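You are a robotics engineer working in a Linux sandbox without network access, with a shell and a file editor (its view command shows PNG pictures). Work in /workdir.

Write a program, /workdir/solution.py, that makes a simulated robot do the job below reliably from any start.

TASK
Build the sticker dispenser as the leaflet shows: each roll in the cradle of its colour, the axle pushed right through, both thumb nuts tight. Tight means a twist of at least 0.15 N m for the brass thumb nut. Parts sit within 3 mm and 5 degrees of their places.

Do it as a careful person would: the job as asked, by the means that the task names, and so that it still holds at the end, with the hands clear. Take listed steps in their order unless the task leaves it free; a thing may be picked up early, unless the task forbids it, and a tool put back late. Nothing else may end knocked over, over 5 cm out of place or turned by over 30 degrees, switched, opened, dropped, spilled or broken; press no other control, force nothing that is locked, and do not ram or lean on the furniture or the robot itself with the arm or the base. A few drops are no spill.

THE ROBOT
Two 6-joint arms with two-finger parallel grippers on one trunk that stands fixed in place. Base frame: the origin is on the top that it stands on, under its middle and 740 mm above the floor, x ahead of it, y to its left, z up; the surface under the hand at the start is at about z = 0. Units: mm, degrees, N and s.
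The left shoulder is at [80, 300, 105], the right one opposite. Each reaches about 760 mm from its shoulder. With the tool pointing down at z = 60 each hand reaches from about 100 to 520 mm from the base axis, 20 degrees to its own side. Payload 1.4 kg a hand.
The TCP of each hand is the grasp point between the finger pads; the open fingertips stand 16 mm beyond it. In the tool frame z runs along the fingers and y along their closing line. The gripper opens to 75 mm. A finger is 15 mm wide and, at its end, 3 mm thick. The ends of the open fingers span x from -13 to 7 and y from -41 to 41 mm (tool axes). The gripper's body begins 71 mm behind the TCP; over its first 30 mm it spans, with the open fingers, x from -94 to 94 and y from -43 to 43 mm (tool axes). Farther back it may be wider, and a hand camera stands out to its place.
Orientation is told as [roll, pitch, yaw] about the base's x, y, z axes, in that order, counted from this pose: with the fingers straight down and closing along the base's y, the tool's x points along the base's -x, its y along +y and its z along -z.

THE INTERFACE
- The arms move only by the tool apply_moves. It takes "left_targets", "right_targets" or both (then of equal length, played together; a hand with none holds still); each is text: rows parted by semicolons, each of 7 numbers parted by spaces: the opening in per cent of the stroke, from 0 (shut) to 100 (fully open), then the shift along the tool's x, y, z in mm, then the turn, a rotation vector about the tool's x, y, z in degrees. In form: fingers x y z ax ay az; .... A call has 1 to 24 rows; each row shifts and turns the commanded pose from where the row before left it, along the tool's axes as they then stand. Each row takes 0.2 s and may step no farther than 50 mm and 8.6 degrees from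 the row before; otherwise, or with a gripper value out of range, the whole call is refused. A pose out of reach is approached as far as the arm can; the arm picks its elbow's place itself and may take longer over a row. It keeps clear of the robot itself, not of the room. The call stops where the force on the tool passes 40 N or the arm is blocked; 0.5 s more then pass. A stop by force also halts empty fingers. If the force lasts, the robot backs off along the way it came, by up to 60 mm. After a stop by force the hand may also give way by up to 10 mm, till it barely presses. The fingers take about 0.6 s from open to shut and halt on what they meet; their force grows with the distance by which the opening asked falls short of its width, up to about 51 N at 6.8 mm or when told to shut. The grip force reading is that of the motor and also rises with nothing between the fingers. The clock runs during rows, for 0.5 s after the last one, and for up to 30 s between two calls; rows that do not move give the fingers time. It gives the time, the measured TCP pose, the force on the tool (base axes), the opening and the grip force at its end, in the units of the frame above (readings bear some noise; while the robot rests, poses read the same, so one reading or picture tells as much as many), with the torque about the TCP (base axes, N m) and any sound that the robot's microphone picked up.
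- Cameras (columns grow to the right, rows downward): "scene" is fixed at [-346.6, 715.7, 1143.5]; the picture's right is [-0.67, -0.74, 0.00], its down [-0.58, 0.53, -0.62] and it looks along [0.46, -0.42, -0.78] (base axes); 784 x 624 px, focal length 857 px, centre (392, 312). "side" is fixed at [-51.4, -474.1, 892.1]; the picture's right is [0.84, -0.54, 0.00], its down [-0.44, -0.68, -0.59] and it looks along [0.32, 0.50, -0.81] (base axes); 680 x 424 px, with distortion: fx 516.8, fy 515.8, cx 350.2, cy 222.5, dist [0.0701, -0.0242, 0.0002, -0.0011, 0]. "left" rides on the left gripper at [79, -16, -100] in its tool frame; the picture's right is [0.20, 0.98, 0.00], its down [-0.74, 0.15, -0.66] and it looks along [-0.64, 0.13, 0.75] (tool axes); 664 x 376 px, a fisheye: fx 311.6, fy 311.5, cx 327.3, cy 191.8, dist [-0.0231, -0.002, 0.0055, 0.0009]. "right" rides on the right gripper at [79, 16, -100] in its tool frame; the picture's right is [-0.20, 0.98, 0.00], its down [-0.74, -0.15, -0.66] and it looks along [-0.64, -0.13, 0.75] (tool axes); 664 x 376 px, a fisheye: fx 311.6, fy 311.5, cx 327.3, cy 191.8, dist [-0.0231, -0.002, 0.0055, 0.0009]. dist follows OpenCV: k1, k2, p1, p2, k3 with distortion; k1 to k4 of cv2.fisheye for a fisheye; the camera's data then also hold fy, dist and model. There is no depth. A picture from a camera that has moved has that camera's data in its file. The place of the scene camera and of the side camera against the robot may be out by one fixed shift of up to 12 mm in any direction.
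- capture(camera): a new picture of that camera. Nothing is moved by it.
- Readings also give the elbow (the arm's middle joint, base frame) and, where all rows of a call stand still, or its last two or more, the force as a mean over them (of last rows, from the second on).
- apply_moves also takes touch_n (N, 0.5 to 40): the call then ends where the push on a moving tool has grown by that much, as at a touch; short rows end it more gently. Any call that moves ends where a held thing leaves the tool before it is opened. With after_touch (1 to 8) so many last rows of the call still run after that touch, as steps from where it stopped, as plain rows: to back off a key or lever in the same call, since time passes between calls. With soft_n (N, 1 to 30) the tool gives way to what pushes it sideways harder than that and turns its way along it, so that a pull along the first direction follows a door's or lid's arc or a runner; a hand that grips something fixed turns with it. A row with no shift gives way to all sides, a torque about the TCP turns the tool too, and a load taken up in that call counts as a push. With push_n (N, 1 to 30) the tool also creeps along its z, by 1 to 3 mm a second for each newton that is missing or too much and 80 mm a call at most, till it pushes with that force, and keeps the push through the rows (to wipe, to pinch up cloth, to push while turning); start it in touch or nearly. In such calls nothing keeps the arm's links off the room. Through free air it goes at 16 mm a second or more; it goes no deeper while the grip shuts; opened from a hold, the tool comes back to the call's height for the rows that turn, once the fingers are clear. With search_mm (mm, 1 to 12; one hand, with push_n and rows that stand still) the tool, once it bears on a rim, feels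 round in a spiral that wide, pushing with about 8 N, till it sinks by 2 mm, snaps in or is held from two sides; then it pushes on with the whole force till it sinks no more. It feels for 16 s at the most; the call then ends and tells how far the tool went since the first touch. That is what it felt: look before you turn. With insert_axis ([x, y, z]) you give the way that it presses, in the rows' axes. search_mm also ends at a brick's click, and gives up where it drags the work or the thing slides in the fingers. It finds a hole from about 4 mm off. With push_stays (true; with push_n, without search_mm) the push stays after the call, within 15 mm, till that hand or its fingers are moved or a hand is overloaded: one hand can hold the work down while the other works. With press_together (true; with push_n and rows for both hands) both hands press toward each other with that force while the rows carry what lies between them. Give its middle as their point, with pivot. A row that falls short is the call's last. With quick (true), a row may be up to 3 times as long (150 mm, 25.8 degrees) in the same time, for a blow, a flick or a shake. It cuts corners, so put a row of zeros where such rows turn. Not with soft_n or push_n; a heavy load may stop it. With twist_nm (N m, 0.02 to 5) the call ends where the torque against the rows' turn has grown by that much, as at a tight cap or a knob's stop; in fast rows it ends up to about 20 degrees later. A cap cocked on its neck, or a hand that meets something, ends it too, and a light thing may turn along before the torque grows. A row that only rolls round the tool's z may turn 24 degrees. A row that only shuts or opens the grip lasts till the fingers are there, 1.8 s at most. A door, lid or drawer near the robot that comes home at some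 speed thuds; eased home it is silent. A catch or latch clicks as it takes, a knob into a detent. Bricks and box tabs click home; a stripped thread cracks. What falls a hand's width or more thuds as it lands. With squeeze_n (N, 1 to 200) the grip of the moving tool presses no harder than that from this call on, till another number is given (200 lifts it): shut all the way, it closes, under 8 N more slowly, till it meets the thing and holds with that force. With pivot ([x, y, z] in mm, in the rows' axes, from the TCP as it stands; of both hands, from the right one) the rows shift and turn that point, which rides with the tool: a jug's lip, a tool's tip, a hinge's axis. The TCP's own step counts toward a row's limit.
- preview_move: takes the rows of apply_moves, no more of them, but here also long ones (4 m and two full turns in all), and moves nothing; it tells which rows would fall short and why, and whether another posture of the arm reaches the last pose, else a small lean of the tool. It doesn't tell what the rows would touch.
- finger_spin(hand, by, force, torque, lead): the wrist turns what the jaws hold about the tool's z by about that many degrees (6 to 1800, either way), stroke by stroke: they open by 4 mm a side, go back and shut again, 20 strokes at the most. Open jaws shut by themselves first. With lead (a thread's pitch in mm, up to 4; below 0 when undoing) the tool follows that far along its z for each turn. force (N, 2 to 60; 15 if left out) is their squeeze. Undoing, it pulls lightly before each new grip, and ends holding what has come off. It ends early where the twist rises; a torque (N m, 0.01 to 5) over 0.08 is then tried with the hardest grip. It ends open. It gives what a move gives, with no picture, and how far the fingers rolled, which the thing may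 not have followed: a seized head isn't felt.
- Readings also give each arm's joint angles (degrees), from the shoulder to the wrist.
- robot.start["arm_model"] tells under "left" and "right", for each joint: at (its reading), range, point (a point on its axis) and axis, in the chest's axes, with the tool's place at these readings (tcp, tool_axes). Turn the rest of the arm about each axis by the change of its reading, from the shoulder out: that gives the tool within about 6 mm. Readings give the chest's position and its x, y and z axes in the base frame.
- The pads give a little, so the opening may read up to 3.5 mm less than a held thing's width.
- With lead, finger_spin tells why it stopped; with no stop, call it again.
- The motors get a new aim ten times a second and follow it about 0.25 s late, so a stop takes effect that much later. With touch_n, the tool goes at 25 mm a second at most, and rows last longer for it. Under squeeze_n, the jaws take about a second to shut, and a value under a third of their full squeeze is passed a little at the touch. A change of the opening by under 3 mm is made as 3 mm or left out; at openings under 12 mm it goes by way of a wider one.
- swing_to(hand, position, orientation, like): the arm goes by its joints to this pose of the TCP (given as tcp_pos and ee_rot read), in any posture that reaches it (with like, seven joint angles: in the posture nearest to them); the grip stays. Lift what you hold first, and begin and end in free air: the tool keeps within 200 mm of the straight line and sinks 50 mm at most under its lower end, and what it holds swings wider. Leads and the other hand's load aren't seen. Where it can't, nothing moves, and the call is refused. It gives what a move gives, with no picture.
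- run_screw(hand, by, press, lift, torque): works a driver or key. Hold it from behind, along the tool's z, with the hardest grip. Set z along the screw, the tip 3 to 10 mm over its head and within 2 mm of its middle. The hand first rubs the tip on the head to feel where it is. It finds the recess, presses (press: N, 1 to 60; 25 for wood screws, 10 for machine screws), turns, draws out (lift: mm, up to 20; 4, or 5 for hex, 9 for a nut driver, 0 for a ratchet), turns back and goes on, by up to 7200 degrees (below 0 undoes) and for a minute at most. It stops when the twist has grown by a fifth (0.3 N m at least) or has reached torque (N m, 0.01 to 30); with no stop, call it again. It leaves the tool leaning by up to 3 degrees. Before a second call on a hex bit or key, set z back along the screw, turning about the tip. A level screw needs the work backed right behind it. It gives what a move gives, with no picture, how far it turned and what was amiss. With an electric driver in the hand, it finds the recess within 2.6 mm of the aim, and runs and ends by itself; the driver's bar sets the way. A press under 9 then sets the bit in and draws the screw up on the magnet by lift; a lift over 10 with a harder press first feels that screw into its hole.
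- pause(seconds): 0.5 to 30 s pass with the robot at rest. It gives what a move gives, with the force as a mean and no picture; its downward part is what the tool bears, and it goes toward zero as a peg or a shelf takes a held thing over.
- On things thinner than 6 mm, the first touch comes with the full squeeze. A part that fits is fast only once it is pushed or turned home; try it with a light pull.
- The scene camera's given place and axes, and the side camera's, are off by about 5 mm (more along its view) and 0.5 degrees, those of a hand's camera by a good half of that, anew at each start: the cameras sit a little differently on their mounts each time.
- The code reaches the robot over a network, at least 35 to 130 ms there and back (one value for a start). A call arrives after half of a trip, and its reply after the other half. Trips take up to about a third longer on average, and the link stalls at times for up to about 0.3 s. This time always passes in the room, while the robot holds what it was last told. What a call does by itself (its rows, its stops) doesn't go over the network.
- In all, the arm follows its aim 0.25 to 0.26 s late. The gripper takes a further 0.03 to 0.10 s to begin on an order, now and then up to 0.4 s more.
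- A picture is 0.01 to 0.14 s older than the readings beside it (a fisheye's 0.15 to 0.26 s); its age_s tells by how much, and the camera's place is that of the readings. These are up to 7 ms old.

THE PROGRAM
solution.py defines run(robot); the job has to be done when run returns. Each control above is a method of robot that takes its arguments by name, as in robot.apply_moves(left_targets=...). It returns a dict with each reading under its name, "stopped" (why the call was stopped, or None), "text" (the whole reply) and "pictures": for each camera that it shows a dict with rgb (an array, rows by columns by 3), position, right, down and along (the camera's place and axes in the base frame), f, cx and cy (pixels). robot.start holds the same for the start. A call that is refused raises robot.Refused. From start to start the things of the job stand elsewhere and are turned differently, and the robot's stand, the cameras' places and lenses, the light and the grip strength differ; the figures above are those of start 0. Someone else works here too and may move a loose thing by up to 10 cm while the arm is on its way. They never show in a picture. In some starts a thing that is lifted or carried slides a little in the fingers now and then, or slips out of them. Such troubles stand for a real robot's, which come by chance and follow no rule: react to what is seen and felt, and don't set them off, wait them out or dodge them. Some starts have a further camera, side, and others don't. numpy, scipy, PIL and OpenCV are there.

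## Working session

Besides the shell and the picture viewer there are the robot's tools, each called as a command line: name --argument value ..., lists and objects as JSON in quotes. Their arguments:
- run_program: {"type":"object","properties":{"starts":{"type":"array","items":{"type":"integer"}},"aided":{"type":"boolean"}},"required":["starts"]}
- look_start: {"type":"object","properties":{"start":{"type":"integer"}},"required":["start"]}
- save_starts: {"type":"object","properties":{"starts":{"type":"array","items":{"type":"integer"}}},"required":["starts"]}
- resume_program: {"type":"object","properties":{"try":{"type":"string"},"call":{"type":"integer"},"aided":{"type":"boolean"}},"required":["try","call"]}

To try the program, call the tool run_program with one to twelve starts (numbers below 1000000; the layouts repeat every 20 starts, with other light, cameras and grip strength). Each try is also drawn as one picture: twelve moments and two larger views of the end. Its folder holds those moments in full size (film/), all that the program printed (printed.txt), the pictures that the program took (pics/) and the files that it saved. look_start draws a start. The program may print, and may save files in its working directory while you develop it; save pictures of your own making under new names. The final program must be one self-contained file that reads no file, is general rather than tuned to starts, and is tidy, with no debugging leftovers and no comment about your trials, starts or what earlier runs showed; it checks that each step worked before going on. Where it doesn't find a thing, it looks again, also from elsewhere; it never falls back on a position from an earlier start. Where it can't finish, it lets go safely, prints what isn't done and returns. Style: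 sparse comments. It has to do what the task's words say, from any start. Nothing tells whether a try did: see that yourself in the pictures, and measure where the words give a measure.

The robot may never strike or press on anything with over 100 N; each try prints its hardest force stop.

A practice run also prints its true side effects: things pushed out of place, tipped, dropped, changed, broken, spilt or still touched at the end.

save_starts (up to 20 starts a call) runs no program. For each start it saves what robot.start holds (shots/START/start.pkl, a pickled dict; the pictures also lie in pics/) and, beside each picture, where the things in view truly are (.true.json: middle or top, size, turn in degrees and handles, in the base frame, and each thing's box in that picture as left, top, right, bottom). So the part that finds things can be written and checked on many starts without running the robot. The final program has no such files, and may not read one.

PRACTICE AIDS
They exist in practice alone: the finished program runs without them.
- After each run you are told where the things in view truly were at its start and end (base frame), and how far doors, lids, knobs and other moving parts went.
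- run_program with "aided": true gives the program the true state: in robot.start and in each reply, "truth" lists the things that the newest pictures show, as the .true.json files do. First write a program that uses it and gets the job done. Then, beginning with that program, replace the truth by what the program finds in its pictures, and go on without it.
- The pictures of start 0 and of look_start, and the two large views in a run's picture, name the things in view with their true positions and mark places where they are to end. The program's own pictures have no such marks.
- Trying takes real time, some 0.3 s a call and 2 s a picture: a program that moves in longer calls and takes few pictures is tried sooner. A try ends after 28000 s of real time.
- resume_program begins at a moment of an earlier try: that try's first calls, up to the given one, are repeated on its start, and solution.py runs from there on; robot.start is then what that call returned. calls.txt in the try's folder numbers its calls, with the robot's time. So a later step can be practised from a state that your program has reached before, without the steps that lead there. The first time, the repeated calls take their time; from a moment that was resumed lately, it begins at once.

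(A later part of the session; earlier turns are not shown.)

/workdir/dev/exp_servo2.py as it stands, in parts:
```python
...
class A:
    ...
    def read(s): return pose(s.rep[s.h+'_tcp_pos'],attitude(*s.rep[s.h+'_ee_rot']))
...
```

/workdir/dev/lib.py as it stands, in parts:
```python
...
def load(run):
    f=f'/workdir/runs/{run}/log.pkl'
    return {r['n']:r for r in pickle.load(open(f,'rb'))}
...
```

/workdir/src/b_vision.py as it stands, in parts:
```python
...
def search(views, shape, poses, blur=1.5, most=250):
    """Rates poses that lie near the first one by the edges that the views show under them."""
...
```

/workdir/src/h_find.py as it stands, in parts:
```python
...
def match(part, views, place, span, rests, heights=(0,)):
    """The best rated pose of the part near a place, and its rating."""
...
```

View /workdir/v/m.png

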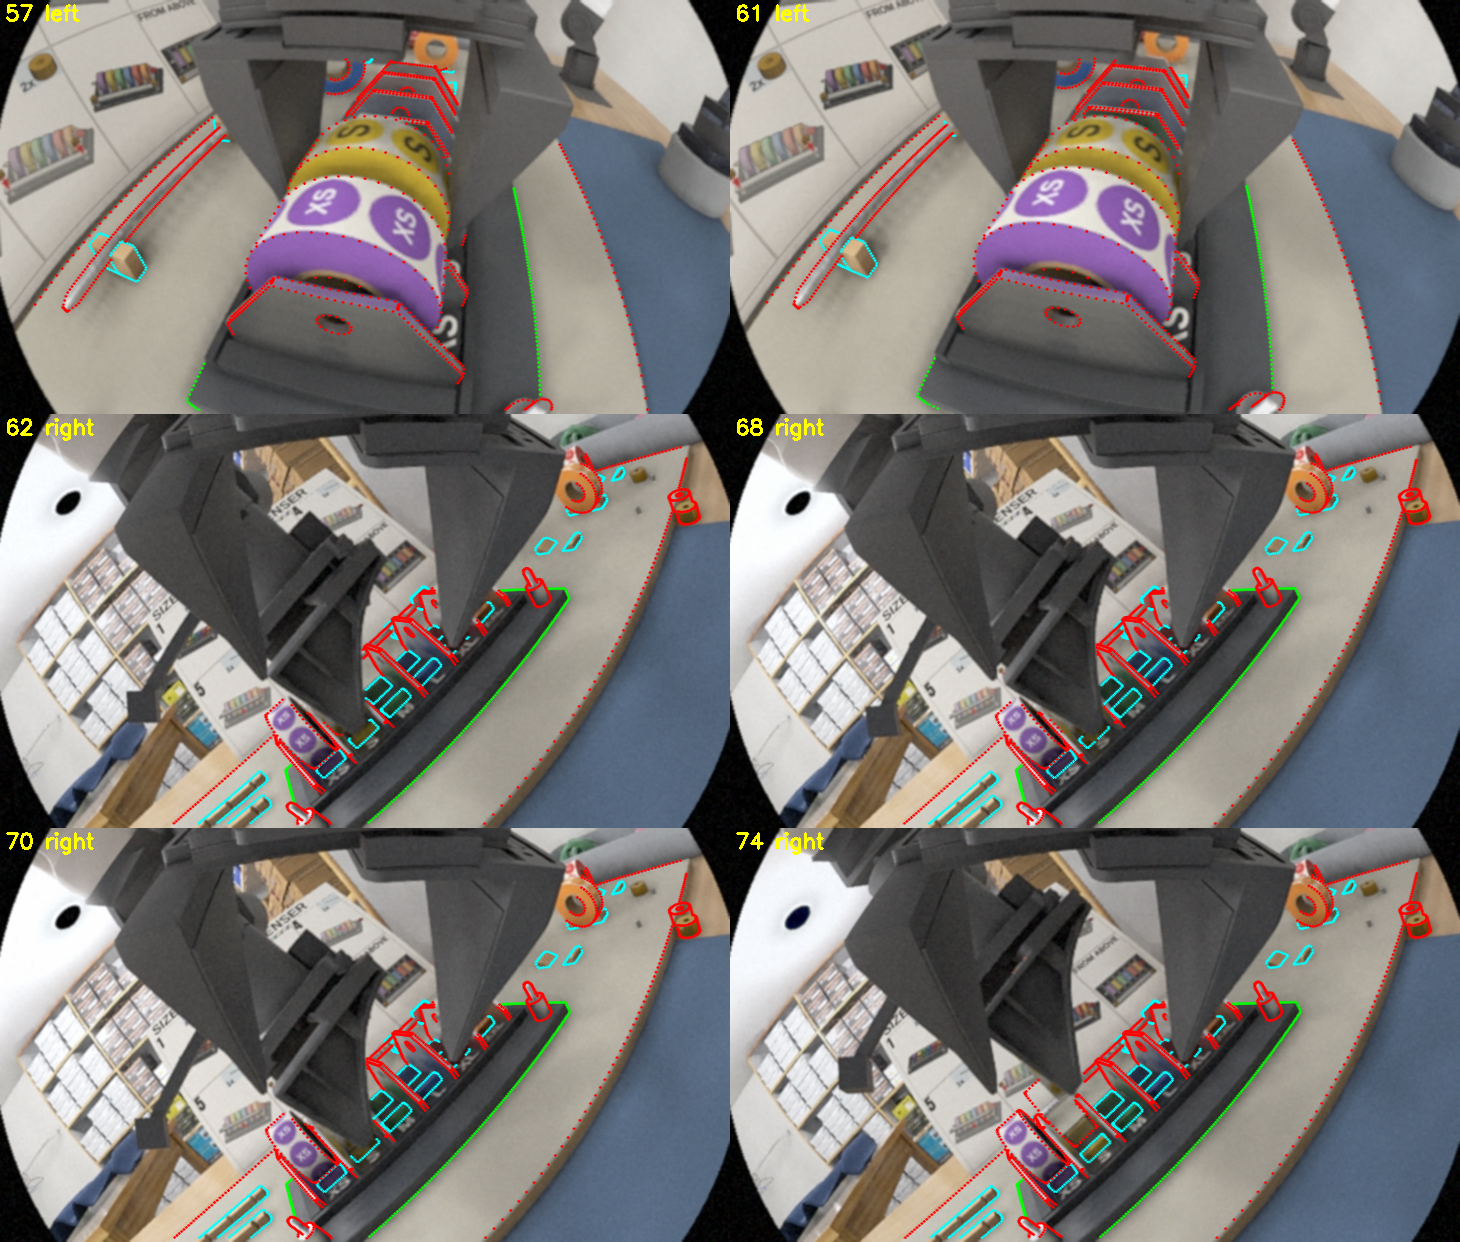

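```bash
cd /workdir; cat > dev/rolls.py <<'E'
import re,sys,glob
for f in sorted(glob.glob(f'/workdir/runs/{sys.argv[1]}*/printed.txt')):
    L=open(f).read().split('\n'); cur=None
    print('==',f.split('/')[-2])
    def flush():
        if cur: print(cur)
    for l in L:
        if l.startswith('PLAN'):
            flush(); cur=None
            if sys.argv[2] in l:
                m=re.match(r'PLAN (.*) (left|right) cost (\S+) (final|via).* w (\S+) z \[(.*)\] \[(.*)\]',l)
                z=[float(v) for v in m[7].split()]
                cur=f'{m[1][:7]:7s} {m[2][0]} {m[3]:>4s} {m[4][0]} w{m[5]} ly{z[1]:+.1f}'; n=0; last=None
        elif cur and l.startswith('  held'):
            m=re.search(r'(\S+)/(\S+) v. at \[(.*)\] hold \[(.*)\]',l); h=[float(v) for v in m[4].split()]; a=[float(v) for v in m[3].split()]
            if n==0: cur+=f' hold {h[0]:.1f},{h[2]:.1f} tilt {a[3]:.0f}'
            n+=1; last=(a,h)
        elif cur and l.startswith('    opening') and last and not l.startswith('    opening 0'):
            a,h=last; cur+=f' | n{n} at {a[0]:.1f},{a[1]:.1f},{a[2]:.1f} r{a[3]:.0f},{a[5]:.0f} hold {h[0]:.1f},{h[2]:.1f}'; last=None
        elif cur and l.startswith('  refit') and n and '->' not in cur:
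            cur+=' -> '+' '.join(l.split(']')[0].split('[')[-1].split())+' '+l.split('off')[-1][-8:]
        elif cur and l.startswith('Trying'): cur+=' !'+l[14:][-22:]
    flush()
E
python dev/rolls.py 016 roll
```

```text
== 016_start20
purple  r  3.8 f w55 ly+0.3 hold -3.1,8.6 tilt -0 | n4 at -0.7,0.7,0.8 r0,0 hold -3.1,8.7 -> -0.7 83. 58.1  0.6 deg
yellow  l  1.8 f w55 ly-0.2 hold 1.7,0.9 tilt 1 | n4 at -0.8,0.5,1.0 r0,-0 hold 1.8,0.9 -> 0.8 50.5 58.7  0.0 deg
green r r  2.4 f w55 ly+0.3 hold 0.4,-0.4 tilt -2 | n4 at -0.5,-0.1,0.8 r1,0 hold 0.5,-0.8 -> -0.3 16.8 58.  1.1 deg
blue ro r  1.9 f w55 ly+0.2 hold -0.8,-6.7 tilt -0 | n3 at -0.5,0.2,2.5 r1,-0 hold -0.8,-7.1 -> -0.1 -16.8 59.1  0.3 deg
red rol r  1.9 f w55 ly+0.2 hold 0.5,-5.8 tilt -0 | n3 at -0.7,0.3,1.7 r1,-0 hold 0.5,-6.1 -> -0.5 -49.6 58.6  2.8 deg
orange  l  2.2 f w55 ly-0.2 hold -3.0,-0.1 tilt 1 | n3 at -0.2,0.2,0.5 r0,-0 hold -2.8,-0.2 -> -1. -82.9 57.7  0.5 deg
== 016_start21
== 016_start22
purple  r  3.7 f w55 ly+0.5 hold -1.3,-0.3 tilt 3 | n3 at 0.3,0.4,0.1 r0,0 hold -1.3,-0.1 -> 1.2 82.5 57.8  1.2 deg
yellow  r  2.2 f w55 ly+0.3 hold -3.0,-1.1 tilt -1 | n3 at -0.4,1.2,0.5 r1,0 hold -3.1,-1.3 -> -0.3 50.7 58.1  0.9 deg
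green r r  2.1 f w55 ly+0.2 hold -1.6,-4.8 tilt -1 | n4 at -0.2,1.5,0.9 r1,-0 hold -1.5,-5.2 -> -0.8 17.6 58.6  0.4 deg
blue ro r  1.7 f w55 ly+0.2 hold -1.6,-3.2 tilt -0 | n3 at -0.8,1.0,0.6 r1,0 hold -1.6,-3.5 -> -0.9 -15.3 58.1  0.4 deg
red rol r  2.1 f w55 ly+0.2 hold -2.4,-1.0 tilt -0 | n3 at -0.5,1.3,0.7 r0,0 hold -2.6,-1.2 -> 0.8 -48. 58.1  0.3 deg
orange  r  1.9 f w55 ly+0.2 hold -1.6,-6.3 tilt 0 | n3 at -0.3,1.1,2.3 r0,-0 hold -1.6,-6.5 -> 0.4 -81.9 58.8  0.1 deg
yellow  l  1.4 f w55 ly-0.2 hold -0.9,-6.2 tilt 0 | n4 at -0.5,-0.4,1.6 r-1,0 hold -1.1,-6.1 -> -0.8 49.1 58.8  0.6 deg
green r l  1.3 f w55 ly-0.2 hold 0.4,-4.8 tilt 0 | n6 at -0.5,0.1,1.0 r-0,-0 hold 0.7,-5.3 -> -0.6 16.8 58.6  0.1 deg
blue ro r  2.0 f w55 ly+0.2 hold -1.7,-4.4 tilt -1 | n3 at -0.3,0.4,1.3 r1,0 hold -1.6,-4.8 -> -0.6 -16.1 58.4  0.8 deg
== 016_start23
purple  r  3.7 f w55 ly+0.3 hold -0.9,7.6 tilt -0 | n5 at 1.1,-0.8,0.5 r1,0 hold 1.0,7.2 -> -1.1 84.9 58.2  0.5 deg
purple  l  1.2 f w55 ly-0.2 hold 0.0,-4.0 tilt 0 | n3 at -0.7,-0.6,0.6 r-0,-0 hold -0.1,-3.9 -> -0.9 82. 58.4  0.2 deg
yellow  l  1.3 f w55 ly-0.2 hold -2.6,-4.8 tilt -0 | n3 at -0.2,-0.9,0.7 r0,-0 hold -2.7,-4.8 -> 1. 48.4 58.4  0.2 deg
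green r r  2.3 f w55 ly+0.3 hold -1.7,0.3 tilt -0 !oll does not sit down. | n28 at -13.8,-230.4,-20.8 r0,-0 hold 2.8,4.9 -> -13.8 -208.4 37.6  6.1 deg
green r l  1.3 f w55 ly-0.2 ! green roll has moved.
green r r  3.3 f w55 ly+0.2 hold 0.4,6.7 tilt -0 !tipped in the fingers. | n12 at -14.4,-231.6,-17.5 r-0,0 hold -0.8,4.6 -> -14.2 -215.4 40.1  0.1 deg
green r l  3.6 f w55 ly-0.3 hold 2.5,0.7 tilt 1 | n3 at -0.8,0.6,0.6 r0,0 hold 2.5,0.6 -> 0.3 16.6 57.7  0.8 deg
blue ro r  2.3 f w55 ly+0.3 hold -0.3,1.4 tilt -0 | n13 at 1.6,1.2,0.8 r1,-0 hold -4.3,3.7 -> 0.7 -17.9 57.8  3.6 deg
red rol r  1.5 f w55 ly+0.2 hold 0.1,-4.0 tilt -0 ! halted: out of reach. ! halted: out of reach. ! halted: out of reach. ! halted: out of reach. ! now the measured one. ! now the measured one. ! halted: out of reach.
== 016_start24
purple  r  1.6 v w55 ly+0.2 hold 0.3,1.1 tilt -0 | n3 at -0.7,-164.2,0.4 r0,0 hold 0.3,0.9 -> -0.8 -81.5 58.  0.3 deg
purple  l  1.7 f w55 ly-0.2 hold 1.2,-0.2 tilt 1 | n3 at 0.0,0.7,0.5 r0,-0 hold 1.2,-0.3 -> -0.1 83.4 58.4  0.2 deg
yellow  l  1.9 f w55 ly-0.2 hold 0.2,-7.3 tilt 0 !oll does not sit down. !oll does not sit down. !oll does not sit down. !oll does not sit down. !oll does not sit down. !oll does not sit down. !oll does not sit down. | n144 at -0.1,-132.6,2.8 r-0,0 hold 20.8,26.4 -> -0.6 -83.8 60.1  0.3 deg
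== 016_start25
purple  r  0.1 v w55 ly+0.0 hold 0.1,-5.1 tilt 0 | n3 at -16.4,-382.4,-17.0 r-0,0 hold 0.2,-5.1 -> -15.9 -299.9 39.9  0.6 deg
purple  l  2.7 f w55 ly-0.3 hold 5.7,3.3 tilt 3 | n6 at -1.0,0.1,0.6 r-0,0 hold 6.0,2.4 -> -0. 82.4 58.1  0.3 deg
yellow  l  1.4 f w55 ly-0.2 hold -2.7,-6.8 tilt -0 | n5 at 0.4,0.8,0.1 r-0,0 hold -5.8,-8.3 -> refit yellow roll FAILED 0.00 n12 0.00 n12
yellow  l  1.5 f w55 ly+0.0 hold -1.9,-0.8 tilt -1 | n6 at -0.9,-0.8,0.6 r-0,-0 hold -1.9,-0.8 -> -0.7 48.3 58.1  0.2 deg
green r r  3.8 f w55 ly+0.5 hold -2.8,4.9 tilt -2 | n6 at 0.4,-0.2,0.5 r0,-0 hold -3.2,4.7 -> 0.6 16.4 58.1  1.0 deg
blue ro l  2.4 f w55 ly-0.3 hold -1.8,-1.2 tilt 0 !tipped in the fingers. | n9 at -15.4,-197.9,-17.3 r-0,0 hold -1.7,-1.5 -> -15.3 -214.3 40.3  0.1 deg
blue ro l  1.9 f w55 ly+0.0 hold 0.7,0.8 tilt 1 | n3 at -0.8,0.5,0.5 r-0,0 hold 0.9,0.4 -> 0.1 -16.6 58.1  0.3 deg
red rol r  2.9 f w55 ly+0.3 hold -0.7,1.1 tilt -1 | n6 at 1.3,-0.0,1.8 r0,-0 hold -0.7,0.9 -> 0.9 -50.3 58.8  0.3 deg
orange  r  2.4 f w55 ly+0.3 hold -0.9,-0.7 tilt 1 | n3 at -0.7,0.1,0.5 r1,0 hold -0.7,-1.1 -> -0.6 -82.5 58.2  0.5 deg
purple  l  1.5 f w55 ly+0.0 hold -1.2,-0.8 tilt 1 !tipped in the fingers. !the purple roll aside. !the purple roll aside. !the purple roll aside. !oll does not sit down. !oll does not sit down. !the purple roll aside. | n63 at 0.6,3.7,5.5 r1,0 hold -0.3,-1.3 -> refit purple roll FAILED 0.00 n25 0.00 n25
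== 016_start26
purple  r  2.1 f w55 ly+0.3 hold -2.9,-0.4 tilt -0 | n3 at -0.6,0.5,0.3 r0,0 hold -2.8,-0.5 -> -0.3 83.3 57.6  0.2 deg
yellow  r  2.1 f w55 ly+0.2 hold -2.1,-4.7 tilt 0 | n3 at -0.6,0.6,1.1 r0,0 hold -2.2,-4.9 -> -0.7 49.5 58.3  0.4 deg
green r r  2.4 f w55 ly+0.2 hold -3.0,3.1 tilt -0 | n3 at -1.1,-0.5,0.6 r1,-0 hold -2.9,2.8 -> 0.1 16. 58.2  0.4 deg
blue ro r  4.0 f w55 ly+0.2 hold 0.1,8.3 tilt -0 | n3 at -0.8,0.2,0.5 r0,0 hold 0.2,8.1 -> -0.9 -15.9 58.2  0.3 deg
red rol r  1.8 f w55 ly+0.2 hold -2.0,-1.4 tilt -0 | n4 at -0.7,-0.6,0.3 r0,0 hold -2.2,-1.5 -> -0.7 -50.3 57.9  0.2 deg
orange  r  1.5 f w55 ly+0.0 hold 1.5,-3.2 tilt 0 | n4 at 0.4,-0.5,1.7 r-0,0 hold 1.8,-3.4 -> 0.8 -83.8 59.  0.6 deg
orange  r  1.5 f w55 ly+0.0 hold -1.4,0.2 tilt 1 | n3 at 0.1,-0.2,0.4 r-0,-0 hold -1.3,0.1 -> -0.1 -82.5 57.9  0.2 deg
== 016_start28
purple  l  3.6 f w55 ly+0.0 hold 4.7,11.9 tilt 1 | n3 at -0.7,0.6,0.6 r-0,0 hold 5.0,11.6 -> 1.2 83. 58.2  0.7 deg
yellow  l  1.5 f w55 ly-0.2 hold -1.4,-5.5 tilt 1 | n3 at 0.1,0.2,1.2 r-0,0 hold -1.2,-5.7 -> 0.1 50. 58.5  0.2 deg
green r l  3.6 f w55 ly+0.0 hold -3.9,12.2 tilt 0 | n3 at -0.6,0.4,0.5 r-0,-0 hold -4.0,12.3 -> -0.4 16.5 57.9  0.4 deg
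blue ro l  3.5 f w55 ly+0.0 hold 2.0,8.4 tilt 0 | n3 at -0.2,-0.6,0.5 r-1,0 hold 2.3,7.7 -> 1.3 -17.1 58.2  0.9 deg
red rol r  3.7 f w55 ly+0.3 hold -0.1,5.3 tilt -0 | n12 at 1.3,1.6,0.7 r1,-0 hold -0.3,5.1 -> -0.6 -47.7 58.5  1.2 deg
orange  l  1.9 f w55 ly-0.2 hold 0.1,-6.5 tilt -2 | n6 at -0.8,0.3,2.2 r0,0 hold 0.3,-6.7 -> -0.6 -81.7 59.1  0.7 deg
== 016_start32
purple  l  3.1 f w55 ly-0.3 hold 2.8,3.6 tilt 0 | n3 at -1.0,0.1,0.5 r0,-0 hold 2.8,3.6 -> 0.1 82.6 58.2  0.3 deg
yellow  l  1.4 f w55 ly-0.2 hold -0.9,-5.8 tilt -0 | n3 at -0.6,0.1,2.1 r-0,0 hold -0.8,-6.0 -> -0.8 49.9 58.9  0.3 deg
green r r  0.1 v w55 ly+0.0 hold 0.8,-6.1 tilt 0 | n3 at -16.3,-230.5,-16.1 r-0,-0 hold 0.9,-6.1 -> -16.1 -213.5 40.6  0.4 deg
green r l  1.4 f w55 ly-0.2 hold 0.2,-5.7 tilt -0 !tipped in the fingers. | n9 at 95.4,-232.1,-17.8 r0,-0 hold -1.7,-9.0 -> 95.1 -215.5 39.8  0.9 deg
green r l  2.0 f w55 ly+0.0 hold 0.4,-2.2 tilt -1 | n3 at -0.6,-0.2,1.2 r0,-0 hold 0.9,-2.8 -> -0.6 16.1 58.5  0.9 deg
blue ro l  1.5 f w55 ly-0.2 hold -0.2,-4.4 tilt -3 | n4 at -0.3,-0.3,1.5 r-0,0 hold 0.0,-4.7 -> -0.6 -16.2 58.9  0.2 deg
red rol r  3.9 f w55 ly+0.3 hold -1.2,6.2 tilt -0 | n4 at -0.5,0.9,0.6 r1,0 hold -1.2,6.0 -> -0.7 -48.1 58.1  0.7 deg
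orange  l  1.5 f w55 ly-0.2 hold -2.2,-6.0 tilt 0 | n4 at -0.4,0.1,2.5 r0,0 hold -2.1,-6.1 -> 0.3 -82.3 59.4  1.4 deg
yellow  l  1.4 f w55 ly-0.2 hold -3.0,-4.9 tilt 1 | n7 at -0.6,0.9,0.7 r-0,0 hold -3.5,-6.3 -> -0.8 50.8 58.6  0.4 deg
== 016_start33
purple  r  4.9 f w55 ly+0.5 hold -1.0,7.3 tilt 0 | n3 at -0.7,1.0,0.1 r0,-0 hold -0.8,7.3 -> -0.8 83.8 57.8  0.7 deg
yellow  l  1.2 f w55 ly-0.2 hold -1.2,-6.6 tilt -0 | n7 at -0.3,0.7,0.5 r-0,0 hold -1.5,-6.5 -> -0.1 50.5 58.2  0.7 deg
green r r  4.7 f w55 ly+0.3 hold -3.3,5.5 tilt -1 | n6 at -0.1,0.5,1.2 r1,0 hold -3.4,5.2 -> 0.9 16.6 58.3  0.7 deg
blue ro l  1.6 f w55 ly+0.0 hold 1.1,-2.7 tilt 0 | n7 at -0.5,1.1,1.7 r0,0 hold 1.5,-3.1 -> 0.5 -14.8 58.9  0.6 deg
blue ro l  1.4 f w55 ly+0.0 hold -2.2,-0.8 tilt -0 | n3 at -0.6,0.9,0.6 r-0,0 hold -2.2,-0.7 -> -0.9 -15.7 58.2  0.2 deg
red rol r  4.3 f w55 ly+0.3 hold -2.8,6.4 tilt -1 | n3 at 0.1,0.6,0.8 r1,0 hold -2.8,6.1 -> 0.9 -48.7 58.2  0.8 deg
orange  r  1.5 f w55 ly+0.2 hold 0.7,-6.5 tilt 0 | n3 at -0.7,-0.3,2.4 r-0,-0 hold -0.2,-6.4 -> 0.1 -85.2 59.1  2.6 deg
orange  r  1.7 f w55 ly+0.2 hold -4.1,-3.9 tilt 1 | n3 at -1.5,-0.7,1.5 r1,0 hold -4.0,-4.2 -> -1. -83.2 58.5  0.2 deg
yellow  l  1.3 f w55 ly-0.2 hold -0.4,-6.9 tilt -0 | n6 at -0.3,1.2,0.6 r0,-0 hold -0.7,-6.9 -> 0. 51.1 58.2  0.1 deg
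green r l  1.3 f w55 ly+0.0 hold -2.4,-1.4 tilt 0 | n3 at -0.7,1.1,0.7 r-0,0 hold -2.1,-1.7 -> -1. 17.3 58.1  0.1 deg
== 016_start35
purple  r  2.5 f w55 ly+0.3 hold 0.6,-1.1 tilt -1 | n3 at -0.8,-0.3,0.2 r0,0 hold 0.7,-1.1 -> -0.5 82.8 57.7  0.4 deg
yellow  r  1.4 f w55 ly+0.2 hold -1.0,-5.5 tilt -0 | n3 at -1.0,-0.2,0.5 r0,0 hold -1.0,-5.9 -> -0.2 49.2 58.  0.4 deg
green r r  1.8 f w55 ly+0.2 hold -1.4,-1.5 tilt -1 | n3 at -1.0,0.7,0.8 r1,0 hold -1.4,-1.8 -> -1.1 17.5 58.4  0.8 deg
blue ro r  1.6 f w55 ly+0.2 hold -1.0,-1.2 tilt -0 | n3 at -0.8,0.5,0.5 r1,0 hold -1.1,-1.5 -> -1.1 -15.8 58.  0.9 deg
red rol r  1.8 f w55 ly+0.2 hold -1.7,-2.6 tilt 1 | n3 at -0.8,0.6,0.5 r1,-0 hold -1.5,-3.2 -> -0.6 -48.7 58.  0.7 deg
orange  r  1.5 f w55 ly+0.0 hold -0.8,-2.1 tilt 0 | n3 at -0.6,0.0,2.2 r0,-0 hold -0.6,-2.5 -> -0. -83.3 59.3  0.6 deg
== 016_start36
purple  r  1.2 f w55 ly+0.2 hold -3.6,-5.4 tilt -0 | n3 at -0.0,0.8,1.1 r0,0 hold -3.5,-5.4 -> 0.6 83.3 58.1  0.2 deg
yellow  r  1.6 f w55 ly+0.2 hold 0.5,-7.4 tilt 0 !oll does not sit down. | n21 at -15.6,-265.6,-17.4 r-0,-0 hold 0.7,-7.7 -> -14.9 -216. 39.9  0.3 deg
yellow  r  2.6 f w55 ly+0.0 hold 0.1,-0.5 tilt 0 | n3 at -0.5,-0.1,0.5 r0,0 hold 0.4,-0.9 -> -0.6 49.8 58.  0.4 deg
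green r r  1.6 f w55 ly+0.0 hold -0.4,0.1 tilt 0 | n3 at -0.3,0.2,0.5 r0,-0 hold -0.2,-0.1 -> -0.4 17.4 57.8  0.3 deg
blue ro r  1.4 f w55 ly+0.0 hold 1.0,-1.3 tilt -1 | n3 at -0.5,0.2,0.4 r0,0 hold 1.3,-1.7 -> -0.7 -16. 58.  0.9 deg
red rol r  2.4 f w55 ly+0.2 hold -0.3,1.5 tilt -1 | n3 at -0.5,0.7,0.5 r0,0 hold -0.3,1.3 -> 0.8 -48.8 58.  0.3 deg
orange  r  1.4 f w55 ly+0.0 !ange roll slipped out.
orange  r  2.8 f w55 ly+0.0 hold -1.6,-1.3 tilt -0 | n3 at 0.0,0.2,0.7 r-0,-0 hold -1.5,-1.3 -> 1. -82.3 58.3  0.4 deg
purple  l  1.8 f w55 ly-0.2 hold -1.2,-3.7 tilt 1 | n3 at -1.0,-1.3,0.7 r-0,-0 hold -1.3,-4.0 -> -0.6 81.1 58.4  0.3 deg
```

```bash
cd /workdir; for s in 22 25 36; do echo == $s; grep -B8 REVIEW runs/016_start$s/printed.txt | grep -E "refit|REVIEW" | cut -c9-90 ; done; cat runs/016_start22/calls.txt | tail -2; ls runs/016_start22/film | head -20
```

```text
== 22
plate 1 ok 0.66 n102 [ -0.  -99.   46.5] off 0.5 mm 1.4 deg
plate 2 ok 0.78 n195 [ -0.6 -66.5  46.1] off 0.8 mm 0.8 deg
plate 3 ok 0.79 n233 [ -0.4 -33.2  45.9] off 0.5 mm 0.8 deg
plate 4 ok 0.78 n232 [-0.3 -0.5 45.8] off 0.6 mm 0.6 deg
plate 5 ok 0.78 n187 [-0.5 33.  45.8] off 0.6 mm 0.7 deg
plate 6 ok 0.79 n189 [ 0.1 65.8 45.6] off 0.5 mm 1.2 deg
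plate 7 ok 0.73 n179 [ 0.3 99.4 44.7] off 1.4 mm 0.6 deg
rue
purple roll ok 0.47 n79 [ 0.3 83.9 56.7] off 1.6 mm 3.0 deg
yellow roll ok 0.85 n113 [-0.9 51.9 57.2] off 2.6 mm 1.6 deg
green roll ok 0.53 n112 [-1.  18.5 57.2] off 2.2 mm 0.8 deg
blue roll ok 0.66 n126 [ -1.1 -15.1  56.7] off 1.9 mm 0.3 deg
red roll ok 0.75 n119 [ -0.1 -47.9  57.2] off 1.6 mm 1.4 deg
orange roll ok 0.83 n78 [  1.  -81.3  57.2] off 1.6 mm 1.2 deg
alse
purple roll ok 0.45 n80 [ 0.4 82.4 58.1] off 0.8 mm 1.6 deg
yellow roll ok 0.74 n118 [-0.7 48.2 58.5] off 1.8 mm 0.7 deg
green roll ok 0.63 n120 [-0.5 16.  58. ] off 0.9 mm 0.2 deg
blue roll ok 0.70 n92 [ -0.8 -18.5  58.4] off 2.4 mm 0.2 deg
red roll ok 0.84 n114 [  0.1 -47.8  58. ] off 1.8 mm 1.3 deg
orange roll ok 0.78 n92 [  0.9 -81.9  57.4] off 1.1 mm 2.0 deg
alse
purple roll ok 0.48 n89 [ 0.3 83.7 56.9] off 1.4 mm 3.1 deg
yellow roll ok 0.88 n115 [-1.  48.9 57.4] off 1.2 mm 1.9 deg
green roll ok 0.53 n115 [-1.  16.3 57. ] off 1.1 mm 0.8 deg
blue roll ok 0.67 n127 [ -0.7 -15.5  56.9] off 1.3 mm 0.5 deg
red roll ok 0.76 n120 [ -0.1 -47.8  57.4] off 1.7 mm 1.3 deg
orange roll ok 0.80 n76 [  1.  -81.4  57.3] off 1.5 mm 1.4 deg
rue
== 25
plate 1 ok 0.64 n210 [ -0.3 -99.7  44.9] off 1.4 mm 0.4 deg
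plate 2 ok 0.71 n236 [ -0.4 -66.3  46.3] off 0.6 mm 0.6 deg
plate 3 ok 0.80 n251 [  0.  -33.   45.7] off 0.3 mm 0.4 deg
plate 4 ok 0.81 n206 [-0.4 -0.4 45.4] off 0.8 mm 0.1 deg
plate 5 ok 0.87 n270 [-0.4 32.9 45.8] off 0.5 mm 0.4 deg
plate 6 ok 0.88 n270 [-0.5 65.6 46.1] off 0.7 mm 0.4 deg
plate 7 ok 0.69 n122 [-1.  97.9 47.6] off 2.2 mm 0.8 deg
rue
purple roll ok 0.65 n100 [-0.1 84.8 57.7] off 2.3 mm 0.3 deg
yellow roll ok 0.76 n100 [-1.  54.3 57.9] off 4.9 mm 1.8 deg
green roll ok 0.80 n126 [-0.3 16.8 57.9] off 0.5 mm 1.0 deg
blue roll ok 0.69 n89 [  0.1 -12.9  58.2] off 3.7 mm 1.4 deg
red roll ok 0.85 n120 [  0.9 -48.8  58.4] off 1.4 mm 0.4 deg
orange roll ok 0.79 n86 [ -1.  -81.9  57.8] off 1.2 mm 0.5 deg
alse
== 36
plate 1 ok 0.81 n194 [ -0.5 -98.8  45.7] off 0.7 mm 0.6 deg
plate 2 ok 0.78 n176 [ -0.6 -66.1  45.6] off 0.7 mm 0.6 deg
plate 3 ok 0.89 n183 [  0.2 -33.1  46. ] off 0.3 mm 0.9 deg
plate 4 ok 0.92 n219 [-0.3 -0.2 45.7] off 0.5 mm 0.5 deg
plate 5 ok 0.86 n261 [-0.  33.1 46.1] off 0.2 mm 0.8 deg
plate 6 ok 0.84 n261 [ 0.  66.1 46. ] off 0.1 mm 1.1 deg
plate 7 ok 0.61 n108 [ 0.5 99.9 44.9] off 1.5 mm 1.1 deg
rue
purple roll FAILED 0.17 n47
yellow roll ok 0.78 n109 [-0.4 50.7 57.5] off 1.2 mm 2.5 deg
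green roll ok 0.65 n123 [-0.5 17.8 57.9] off 1.4 mm 0.3 deg
blue roll ok 0.85 n115 [ -0.3 -15.8  57.6] off 0.8 mm 0.3 deg
red roll ok 0.80 n102 [  0.8 -48.4  58.3] off 1.6 mm 0.5 deg
orange roll ok 0.67 n134 [  1.  -82.4  58.8] off 1.7 mm 0.3 deg
alse
purple roll FAILED 0.30 n79
yellow roll ok 0.80 n114 [-0.8 49.  57.9] off 1.0 mm 1.3 deg
green roll ok 0.52 n124 [-0.8 17.7 57.4] off 1.5 mm 0.2 deg
blue roll ok 0.80 n113 [ -0.3 -15.8  57.8] off 0.8 mm 0.1 deg
red roll ok 0.70 n82 [  0.7 -48.5  57.9] off 1.3 mm 0.3 deg
orange roll ok 0.55 n106 [  0.9 -82.7  58.3] off 1.2 mm 0.4 deg
alse
purple roll FAILED 0.26 n81
yellow roll ok 0.84 n120 [-0.8 48.9 57.9] off 1.1 mm 1.2 deg
green roll ok 0.50 n124 [-0.8 17.8 57.3] off 1.6 mm 0.3 deg
blue roll ok 0.81 n116 [ -0.3 -15.8  57.9] off 0.8 mm 0.1 deg
red roll ok 0.63 n88 [  0.8 -48.5  57.9] off 1.3 mm 0.4 deg
orange roll ok 0.44 n108 [  0.9 -82.7  58.3] off 1.2 mm 0.3 deg
alse
859 1507.8 s swing_to
860 1510.9 s apply_moves
00_0s.png
01_52s.png
02_91s.png
03_146s.png
04_232s.png
05_367s.png
06_509s.png
07_704s.png
08_874s.png
09_1083s.png
10_1264s.png
11_1511s.png
```

```bash
cd /workdir; python - <<'E'
import json
d=json.load(open('shots/22/pics/000_scene.true.json'))
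d=d if isinstance(d,list) else d['things']
for t in d: print({k:v for k,v in t.items() if k!='box'})
E
awk '/PLAN blue/{c++} c==1' runs/016_start25/printed.txt | cut -c1-150 | head -40
```

```text
{'name': 'divider plate', 'centre': [390.0, 440.0, 36.0], 'size': [80.0, 3.0, 48.0], 'yaw': 0.0, 'tilt': 0, 'foot_top_z': [12.0, 60.0]}
{'name': 'divider plate', 'centre': [390.0, 401.0, 36.0], 'size': [80.0, 3.0, 48.0], 'yaw': 0.0, 'tilt': 0, 'foot_top_z': [12.0, 60.0]}
{'name': 'divider plate', 'centre': [390.0, 362.0, 36.0], 'size': [80.0, 3.0, 48.0], 'yaw': 0.0, 'tilt': 0, 'foot_top_z': [12.0, 60.0]}
{'name': 'divider plate', 'centre': [390.0, 323.0, 36.0], 'size': [80.0, 3.0, 48.0], 'yaw': 0.0, 'tilt': 0, 'foot_top_z': [12.0, 60.0]}
{'name': 'divider plate', 'centre': [390.0, 284.0, 36.0], 'size': [80.0, 3.0, 48.0], 'yaw': 0.0, 'tilt': 0, 'foot_top_z': [12.0, 60.0]}
{'name': 'divider plate', 'centre': [390.0, 245.0, 36.0], 'size': [80.0, 3.0, 48.0], 'yaw': 0.0, 'tilt': 0, 'foot_top_z': [12.0, 60.0]}
{'name': 'divider plate', 'centre': [390.0, 206.0, 36.0], 'size': [80.0, 3.0, 48.0], 'yaw': 0.0, 'tilt': 0, 'foot_top_z': [12.0, 60.0]}
{'name': 'purple sticker roll', 'centre': [412.0, -309.0, 40.0], 'size': [22.0, 55.0, 55.0], 'yaw': 112.0, 'tilt': 0, 'foot_top_z': [12.0, 67.0]}
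{'name': 'yellow sticker roll', 'centre': [332.0, -156.0, 40.0], 'size': [22.0, 55.0, 55.0], 'yaw': -176.0, 'tilt': 1, 'foot_top_z': [12.0, 68.0]}
{'name': 'green sticker roll', 'centre': [425.0, -355.0, 40.0], 'size': [22.0, 55.0, 55.0], 'yaw': -90.0, 'tilt': 0, 'foot_top_z': [12.0, 67.0]}
{'name': 'blue sticker roll', 'centre': [380.0, -171.0, 40.0], 'size': [22.0, 55.0, 55.0], 'yaw': 178.0, 'tilt': 0, 'foot_top_z': [12.0, 67.0]}
{'name': 'red sticker roll', 'centre': [352.0, -401.0, 40.0], 'size': [22.0, 55.0, 55.0], 'yaw': 64.0, 'tilt': 0, 'foot_top_z': [12.0, 67.0]}
{'name': 'orange sticker roll', 'centre': [347.0, -295.0, 40.0], 'size': [22.0, 55.0, 55.0], 'yaw': -25.0, 'tilt': 0, 'foot_top_z': [12.0, 67.0]}
{'name': 'steel axle', 'centre': [460.0, 30.0, 28.0], 'size': [246.0, 20.0, 20.0], 'yaw': -90.0, 'tilt': 0, 'foot_top_z': [18.0, 38.0]}
{'name': 'peel bar', 'centre': [250.0, 325.0, 27.0], 'size': [252.0, 20.0, 5.0], 'yaw': -90.0, 'tilt': 0, 'foot_top_z': [24.0, 29.0]}
{'name': 'brass thumb nut', 'centre': [230.0, -230.0, 18.0], 'size': [22.0, 22.0, 12.0], 'yaw': -90.0, 'tilt': 0, 'foot_top_z': [12.0, 24.0]}
PLAN blue roll left cost 2.4 final w 55 z [ 0.31 -0.14 -0.94] [-0.   -0.34 -0.94] 0.3s
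  [518] travel right [-20. -20.  95.  80.   0.   0.] err [-0.9 -0.7  1.8 -0.1 -0.2  0.2]
  [524] travel left [-45.  46.  50.  62.   5.  20.] err [-1.4  0.8 -3.4  0.6  0.5  0.1]
[524] pic 90 left kit 0.82/275 [-0.34  0.2  -0.58 -0.01  0.12  0.01] 
  refit blue roll ok 0.72 n80 [ 107.1 -186.1   39.5] off 201.4 mm 65.6 deg
    line err [-0.5  0.5  2.6 -0.3 -0.4  0.1] F [0.0, 0.9, 2.1]
    line err [-1.3  0.7  0.6  0.1 -0.1 -0.2] F [-0.1, -0.3, 0.4]
    opening 0 -> 54.9 23.3
    line err [-0.9  0.9  0.9  0.   0.1  0. ] F [-7.3, 6.4, -3.4]
  [536] travel left [-33.   5. 100.  60. -18. -55.] err [-1.7  0.5 -2.4  0.6  0.5 -0. ]
[536] pic 91 left kit 0.84/410 [-0.31 -0.35 -0.05  0.03  0.02 -0.04] 
  held blue roll 0.85/75 v1 at [-2.   0.7 58.2  0.5  0.  -0.2] hold [-1.8 -0.  -1.2]
    line err [-1.9  1.6 -2.2  0.3  0.2 -0.1] F [4.3, -2.6, 1.2]
    shake [-1.9  1.6 -2.2  0.3  0.2 -0.1] -> [-0.8  1.1 -1.4  0.3  0.2  0.1]
    shake [-0.8  1.1 -1.4  0.3  0.2  0.1] -> [0.4 0.1 0.1 0.  0.1 0. ]
[544] pic 92 left kit 0.83/405 [ 0.06 -0.03  0.09 -0.01 -0.05  0.01] 
  held blue roll 0.82/69 v1 at [ 0.4  0.2 46.4 -0.3  0.  -0. ] hold [-1.7 -0.1 -1.5]
    line err [-0.4  0.6  3.4  0.1  0.  -0.1] F [1.9, 0.4, 4.2]
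[548] pic 93 left kit 0.83/370 [ 0.69  0.83  0.56  0.04 -0.07  0.2 ] 
  held blue roll 0.59/12 v1 at [ 0.1  6.4  1.  -5.7 -0.   0.1] hold [ 2.8 -0.2 -3.6]
    shake [ 0.1  6.1  4.7 -5.7 -0.1  0.1] -> [ 0.8  0.1  5.4 -0.  -0.8 -0.2]
[551] pic 94 left kit 0.86/395 [ 0.23  0.52  0.62  0.11 -0.08  0.12] 
  held blue roll 0.59/27 v1 at [ 1.1  4.  -2.5 -3.  -0.  -0.1] hold [ 7.2 -0.2  0.5]
    line err [ 0.2  0.9 -0.5  0.2  0.1  0.1] F [0.9, 0.1, -2.2]
Trying again: the blue roll has tipped in the fingers.
    line err [ 0.   0.6 -1.2  0.   0.   0.1] F [-1.2, 0.1, -3.7]
[556] pic 95 left kit 0.85/491 [-0.74 -0.74 -0.32  0.02  0.08 -0.18] 
  held blue roll 0.61/54 v1 at [ 0.7 -3.8 50.9  7.4 -0.  -0.1] hold [-1.7 -0.1 -1.1]
  [561] travel left [-56.  33.  68.  58. -13. -32.] err [-1.3  0.4 -0.6  0.2  0.4  0.1]
[561] pic 96 left kit 0.94/244 [ 0.64  0.47  0.07  0.01 -0.07  0.07] 
  held blue roll 0.87/76 v1 at [ -14.8 -197.1   39.6   -1.1    0.     0.2] hold [-1.9 -0.  -1.3]
    line err [-1.   1.  -1.9  0.1  0.1  0.3] F [-2.3, 1.6, -0.8]
[563] pic 97 left kit 0.94/233 [ 0.32  0.28  0.86 -0.06 -0.06  0.06] 
  held blue roll 0.77/68 v1 at [ -15.6 -197.2   27.    -0.1    0.     0.3] hold [-1.9 -0.  -1.4]
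    line err [-1.2  1.7  3.4  0.2 -0.2  0.3] F [0.3, 0.3, 2.5]
[566] pic 98 left kit 0.83/199 [ 0.27  0.32  0.71 -0.04 -0.03  0.07] 
  held blue roll 0.83/73 v1 at [ -15.9 -196.4  -17.3    0.1   -0.     0.4] hold [-1.8 -0.  -1.5]
    shake [-0.9  2.   4.   0.2 -0.2  0.4] -> [ 0.1  0.7  4.2 -0.1 -0.2  0. ]
[570] pic 99 left kit 0.84/201 [-0.43 -0.14  0.03 -0.01 -0.02 -0.02] 
  held blue roll 0.83/73 v1 at [ -15.4 -197.9  -17.3   -0.1   -0.     0. ] hold [-1.7 -0.  -1.5]
```

```bash
cd /workdir; awk '/PLAN axle/{c++} c>=1' runs/016_start33/printed.txt | cut -c1-170 | head -100
```

```text
PLAN axle left cost 2.8 final w 19.6 z [ 0.   -0.34 -0.94] [ 0.47 -0.34 -0.81] 0.8s
  [658] travel left [-35.  35.  70.  65. -17. -56.] err [ 0.6  0.6  2.2 -0.1  0.1  0.1]
[658] pic 119 left kit 0.91/437 [-0.74 -0.75 -0.34  0.11 -0.04 -0.04] 
  refit axle ok 0.88 n108 [130.1  -0.8  27.5] off 133.8 mm 0.8 deg
    line err [ 0.3  1.2 -1.3  0.2  0.1  0. ] F [4.8, -1.6, 2.4]
    line err [-0.8  0.4  1.  -0.  -0.  -0.1] F [-0.1, 0.4, 1.8]
    opening 0 -> 19.0 57.7
    line err [-0.8 -0.5 -2.5  0.3  0.3  0.1] F [-1.4, 0.1, -3.0]
  [669] travel left [-74.  53.  46.  54.  20. -30.] err [-3.  -0.9 -5.8  0.4  0.8 -0.1]
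[669] pic 120 left kit 0.94/268 [-0.44  0.16 -0.41  0.1  -0.11 -0.1 ] 
  held axle 0.77/78 v1 at [  -5.9 -231.1   14.4    2.2    0.     0.8] hold [105.7  -0.2 -39.8]
[678] pic 121 right kit 0.75/803 [ 0.12 -0.69 -0.08 -0.12  0.16 -0.12] 
  watch True
[678] pic 122 left kit 0.96/271 [-0.08  0.22  0.29 -0.02 -0.05 -0.02] 
[678] pic 123 right kit 0.75/802 [ 0.07  0.01  0.15 -0.03  0.02  0.02] 
  held axle 0.68/201 v2 at [  -3.  -230.4   10.3   -0.3    0.    -0.9] hold [107.9   0.2 -35.1]
    line err [-3.6 -0.8  0.4 -0.5  0.7 -0.3] F [1.8, -7.9, 2.5]
    line err [-2.8 -0.9 -2.1 -0.2  0.8 -0.3] F [-4.8, 15.3, -3.4]
    shake [-2.8 -0.9 -2.1 -0.2  0.8 -0.3] -> [-1.5 -0.7 -3.1 -0.2  0.7 -0.1]
    shake [-1.5 -0.7 -3.1 -0.2  0.7 -0.1] -> [-1.   1.  -3.4  0.3  0.4  0.2]
    shake [-1.   1.  -3.4  0.3  0.4  0.2] -> [-1.  -0.1 -0.9  0.1  0.2 -0.3]
[690] pic 124 left kit 0.92/266 [ 0.6   0.34  0.17 -0.06 -0.04  0.07] 
[690] pic 125 right kit 0.76/829 [ 0.14  0.22  0.28  0.08 -0.02  0.04] 
  held axle 0.66/195 v2 at [  -0.1 -229.7   -0.6    0.2    0.    -0.1] hold [107.7   0.1 -35. ]
    shake [-0.3 -0.1 -1.1  0.2  0.2 -0.1] -> [-1.2 -0.9  0.3 -0.1  0.1  0. ]
    shake [-1.2 -0.9  0.3 -0.1  0.1  0. ] -> [ 0.2 -1.1  1.1 -0.4 -0.   0.1]
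    shake [ 0.2 -1.1  1.1 -0.4 -0.   0.1] -> [ 0.6 -0.4  1.7 -0.1  0.1 -0.1]
[699] pic 126 left kit 0.90/262 [-0.88 -0.25 -0.22 -0.01 -0.03 -0.11] 
[699] pic 127 right kit 0.79/844 [ 0.15  0.37  0.21  0.13 -0.02  0.05] 
  held axle 0.67/195 v2 at [   0.3 -230.5    1.    -0.2    0.    -0.2] hold [107.6   0.1 -34.7]
    shake [-0.2 -0.9  1.4 -0.2  0.1 -0.2] -> [ 1.   0.5  0.6 -0.1  0.1  0. ]
    shake [ 1.   0.5  0.6 -0.1  0.1  0. ] -> [ 0.3  0.8 -1.9  0.3 -0.   0.1]
    shake [ 0.3  0.8 -1.9  0.3 -0.   0.1] -> [ 0.  -0.4  1.  -0.3  0.1 -0.1]
[709] pic 128 left kit 0.94/274 [-0.2   0.17 -0.16  0.02  0.   -0.03] 
[709] pic 129 right kit 0.77/818 [ 0.15  0.29  0.22  0.14 -0.03  0.07] 
  held axle 0.67/197 v2 at [  -0.1 -229.8    0.4   -0.3    0.    -0.1] hold [107.7   0.  -34.8]
    line err [ 0.  -0.5 -1.1  0.   0.   0.1] F [2.8, -9.1, -0.2]
[711] pic 130 left kit 0.91/261 [-1.7  -0.77 -0.15 -0.   -0.01 -0.24] 
    line err [ 1.7  2.  -1.4  0.1  0.1  0.3] F [1.8, -6.8, -0.5]
[714] pic 131 left kit 0.93/267 [-1.21 -0.36 -0.16  0.09 -0.08 -0.19] 
    line err [ 0.4  0.5 -1.6  0.3  0.2  0.1] F [1.8, -6.7, -0.1]
[717] pic 132 left kit 0.94/320 [-1.13 -0.71 -0.01 -0.02 -0.02 -0.18] 
    line err [ 1.  -0.2 -1.8  0.4  0.6  0.2] F [0.5, -6.2, 0.0]
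[720] pic 133 left kit 0.94/300 [-1.16 -0.32  0.14 -0.   -0.06 -0.16] 
    line err [ 1.  -0.4 -0.7  0.1  0.4  0.2] F [1.5, -5.6, -0.5]
[723] pic 134 left kit 0.90/328 [-0.79 -0.8  -0.04 -0.05 -0.03 -0.19] 
    line err [ 1.  -1.  -0.5 -0.1  0.2  0.2] F [0.6, -5.0, 0.6]
[726] pic 135 left kit 0.77/275 [-0.59 -0.58  0.23 -0.05 -0.04 -0.16] 
    line err [ 0.6 -0.7 -0.4 -0.2  0.2  0.2] F [2.0, -5.3, 0.0]
[729] pic 136 left kit 0.73/252 [-0.56 -0.48  0.07  0.02 -0.03 -0.19] 
[729] pic 137 left kit 0.73/253 [-0.    0.01  0.    0.   -0.02 -0.03] 
  held axle 0.13/9 v1 at [-36.9 -30.9  51.7  30.7   0.   17.7] hold [ 71.5  -6.  -89.7]
    line err [-6.7 -1.6  2.2 -0.3  4.1  3.8] F [-12.3, -11.2, 9.6]
[733] pic 138 left kit 0.00/0 [0. 0. 0. 0. 0. 0.] NOT LOCATED
  held axle 0.00/0 v1 at [-15.    1.    2.   -0.2   0.    3.8] hold [ 71.5  -6.  -89.7]
    line err [-3.6  0.4  1.6 -0.3  3.1  3.3] F [-10.8, -2.5, 10.2]
    opening 32 -> 32.0 0.0
    line err [ -2.2 -15.4  13.8  -3.7  -1.   -2.8] F [1.1, -7.2, -0.8]
[738] pic 139 left kit 0.00/0 [0. 0. 0. 0. 0. 0.] NOT LOCATED
  refit axle FAILED 0.00 n0
  [745] travel right [-20. -20.  95.  80.   0.   0.] err [-0.6 -0.2  0.4  0.  -0.1  0. ]
[753] pic 140 left kit 0.88/852 [ 0.58 -0.22 -0.2  -0.26  0.03  0.23] 
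[759] pic 141 left kit 0.80/865 [ 0.71  0.37  0.11  0.19 -0.14  0.09] 
  study axle True [-3.94 -0.66 59.83]
PLAN axle left cost 2.9 final w 19.6 z [-0.04 -0.36 -0.93] [ 0.47 -0.34 -0.81] 1.0s
  [770] travel left [-46.  13.  95.  60. -17. -41.] err [ 0.1  0.3 -0.5  0.3  0.1 -0.1]
[770] pic 142 left kit 0.80/435 [-0.91 -0.77  0.43  0.02 -0.08 -0.15] 
  refit axle ok 0.64 n14 [-3.9 -0.5 59.8] off 4.2 mm 2.5 deg
    line err [ 0.3  1.4 -0.5 -0.2  0.3 -0.1] F [0.4, 0.2, 2.1]
    opening 0 -> 19.2 58.6
    line err [ 1.3 -0.7 -7.6  0.1  0.1 -0.3] F [1.4, 0.0, -6.3]
  [781] travel left [-73.  52.  46.  53.  20. -30.] err [-1.6 10.6 -1.   3.3 -0.8 -0.5]
[781] pic 143 left kit 0.80/229 [ 0.85  0.5   0.1   0.14 -0.22 -0.  ] 
  held axle 0.16/16 v1 at [   0.1 -218.8   20.7    3.4   -0.    -0.4] hold [106.5   0.  -36.2]
[788] pic 144 right kit 0.64/684 [ 0.15 -0.95 -0.52 -0.09  0.15 -0.22] 
  watch True
[788] pic 145 left kit 0.77/222 [ 0.18 -0.1   0.25 -0.03 -0.07 -0.03] 
[788] pic 146 right kit 0.62/660 [-0.06 -0.03 -0.02 -0.01  0.01 -0.02] 
  held axle 0.19/55 v2 at [   0.2 -218.9   20.9    3.4   -0.    -0.4] hold [106.5   0.  -36.2]
    line err [ 1.4  8.6  5.2  2.9 -1.5 -0.9] F [2.5, -6.0, 2.9]
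    line err [ 3.   7.3  1.9  2.5 -1.5 -1. ] F [4.1, -12.2, 4.1]
    shake [ 3.   7.3  1.9  2.5 -1.5 -1. ] -> [ 2.6  5.7  3.   1.8 -1.  -0.9]
    shake [ 2.6  5.7  3.   1.8 -1.  -0.9] -> [ 3.5  5.6  0.2  1.9 -0.9 -0.7]
    shake [ 3.5  5.6  0.2  1.9 -0.9 -0.7] -> [ 3.6  4.9 -0.3  1.5 -0.8 -0.4]
[802] pic 147 left kit 0.66/190 [ 2.03  0.99  0.35  0.1  -0.2   0.13] 
[802] pic 148 right kit 0.64/726 [-0.37  0.04 -0.15 -0.03  0.03  0.11] 
  held axle 0.25/70 v2 at [   6.2 -223.8    3.2    1.6   -0.    -0.3] hold [106.5   0.  -36.2]
    line err [ 3.9  3.5  1.6  1.3 -0.8 -0.5] F [0.5, 7.1, -2.0]
    shake [ 3.9  3.5  1.6  1.3 -0.8 -0.5] -> [ 2.5  3.  -1.8  1.5 -0.7 -0.7]
    shake [ 2.5  3.  -1.8  1.5 -0.7 -0.7] -> [ 0.2  1.   0.3  0.5  0.1 -0.8]
    shake [ 0.2  1.   0.3  0.5  0.1 -0.8] -> [-0.3  0.5  0.6  0.3  0.  -0.6]
[813] pic 149 left kit 0.70/204 [ 1.37  0.63 -0.05  0.04 -0.07  0.1 ] 
[813] pic 150 right kit 0.66/747 [-0.39  0.07 -0.15 -0.02  0.04  0.14] 
  held axle 0.23/66 v2 at [   1.8 -228.7    1.4    0.1   -0.    -0.5] hold [106.3  -0.2 -36.6]
    shake [ 0.7  1.   1.3  0.1 -0.  -0.5] -> [-1.9 -1.9  0.7  0.1 -0.1 -0.7]
    shake [-1.9 -1.9  0.7  0.1 -0.1 -0.7] -> [-0.4 -2.5 -1.1 -0.1 -0.  -0.5]
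    shake [-0.4 -2.5 -1.1 -0.1 -0.  -0.5] -> [-0.5 -1.5  0.5 -0.5  0.3 -0.4]
[824] pic 151 left kit 0.71/205 [ 0.65  0.25 -0.42  0.03 -0.01  0.03] 
[824] pic 152 right kit 0.65/746 [-0.39  0.07 -0.22 -0.03  0.04  0.19] 
  held axle 0.21/59 v2 at [   0.9 -231.5   -1.    -0.5    0.    -0.3] hold [105.9  -0.3 -36.2]
```

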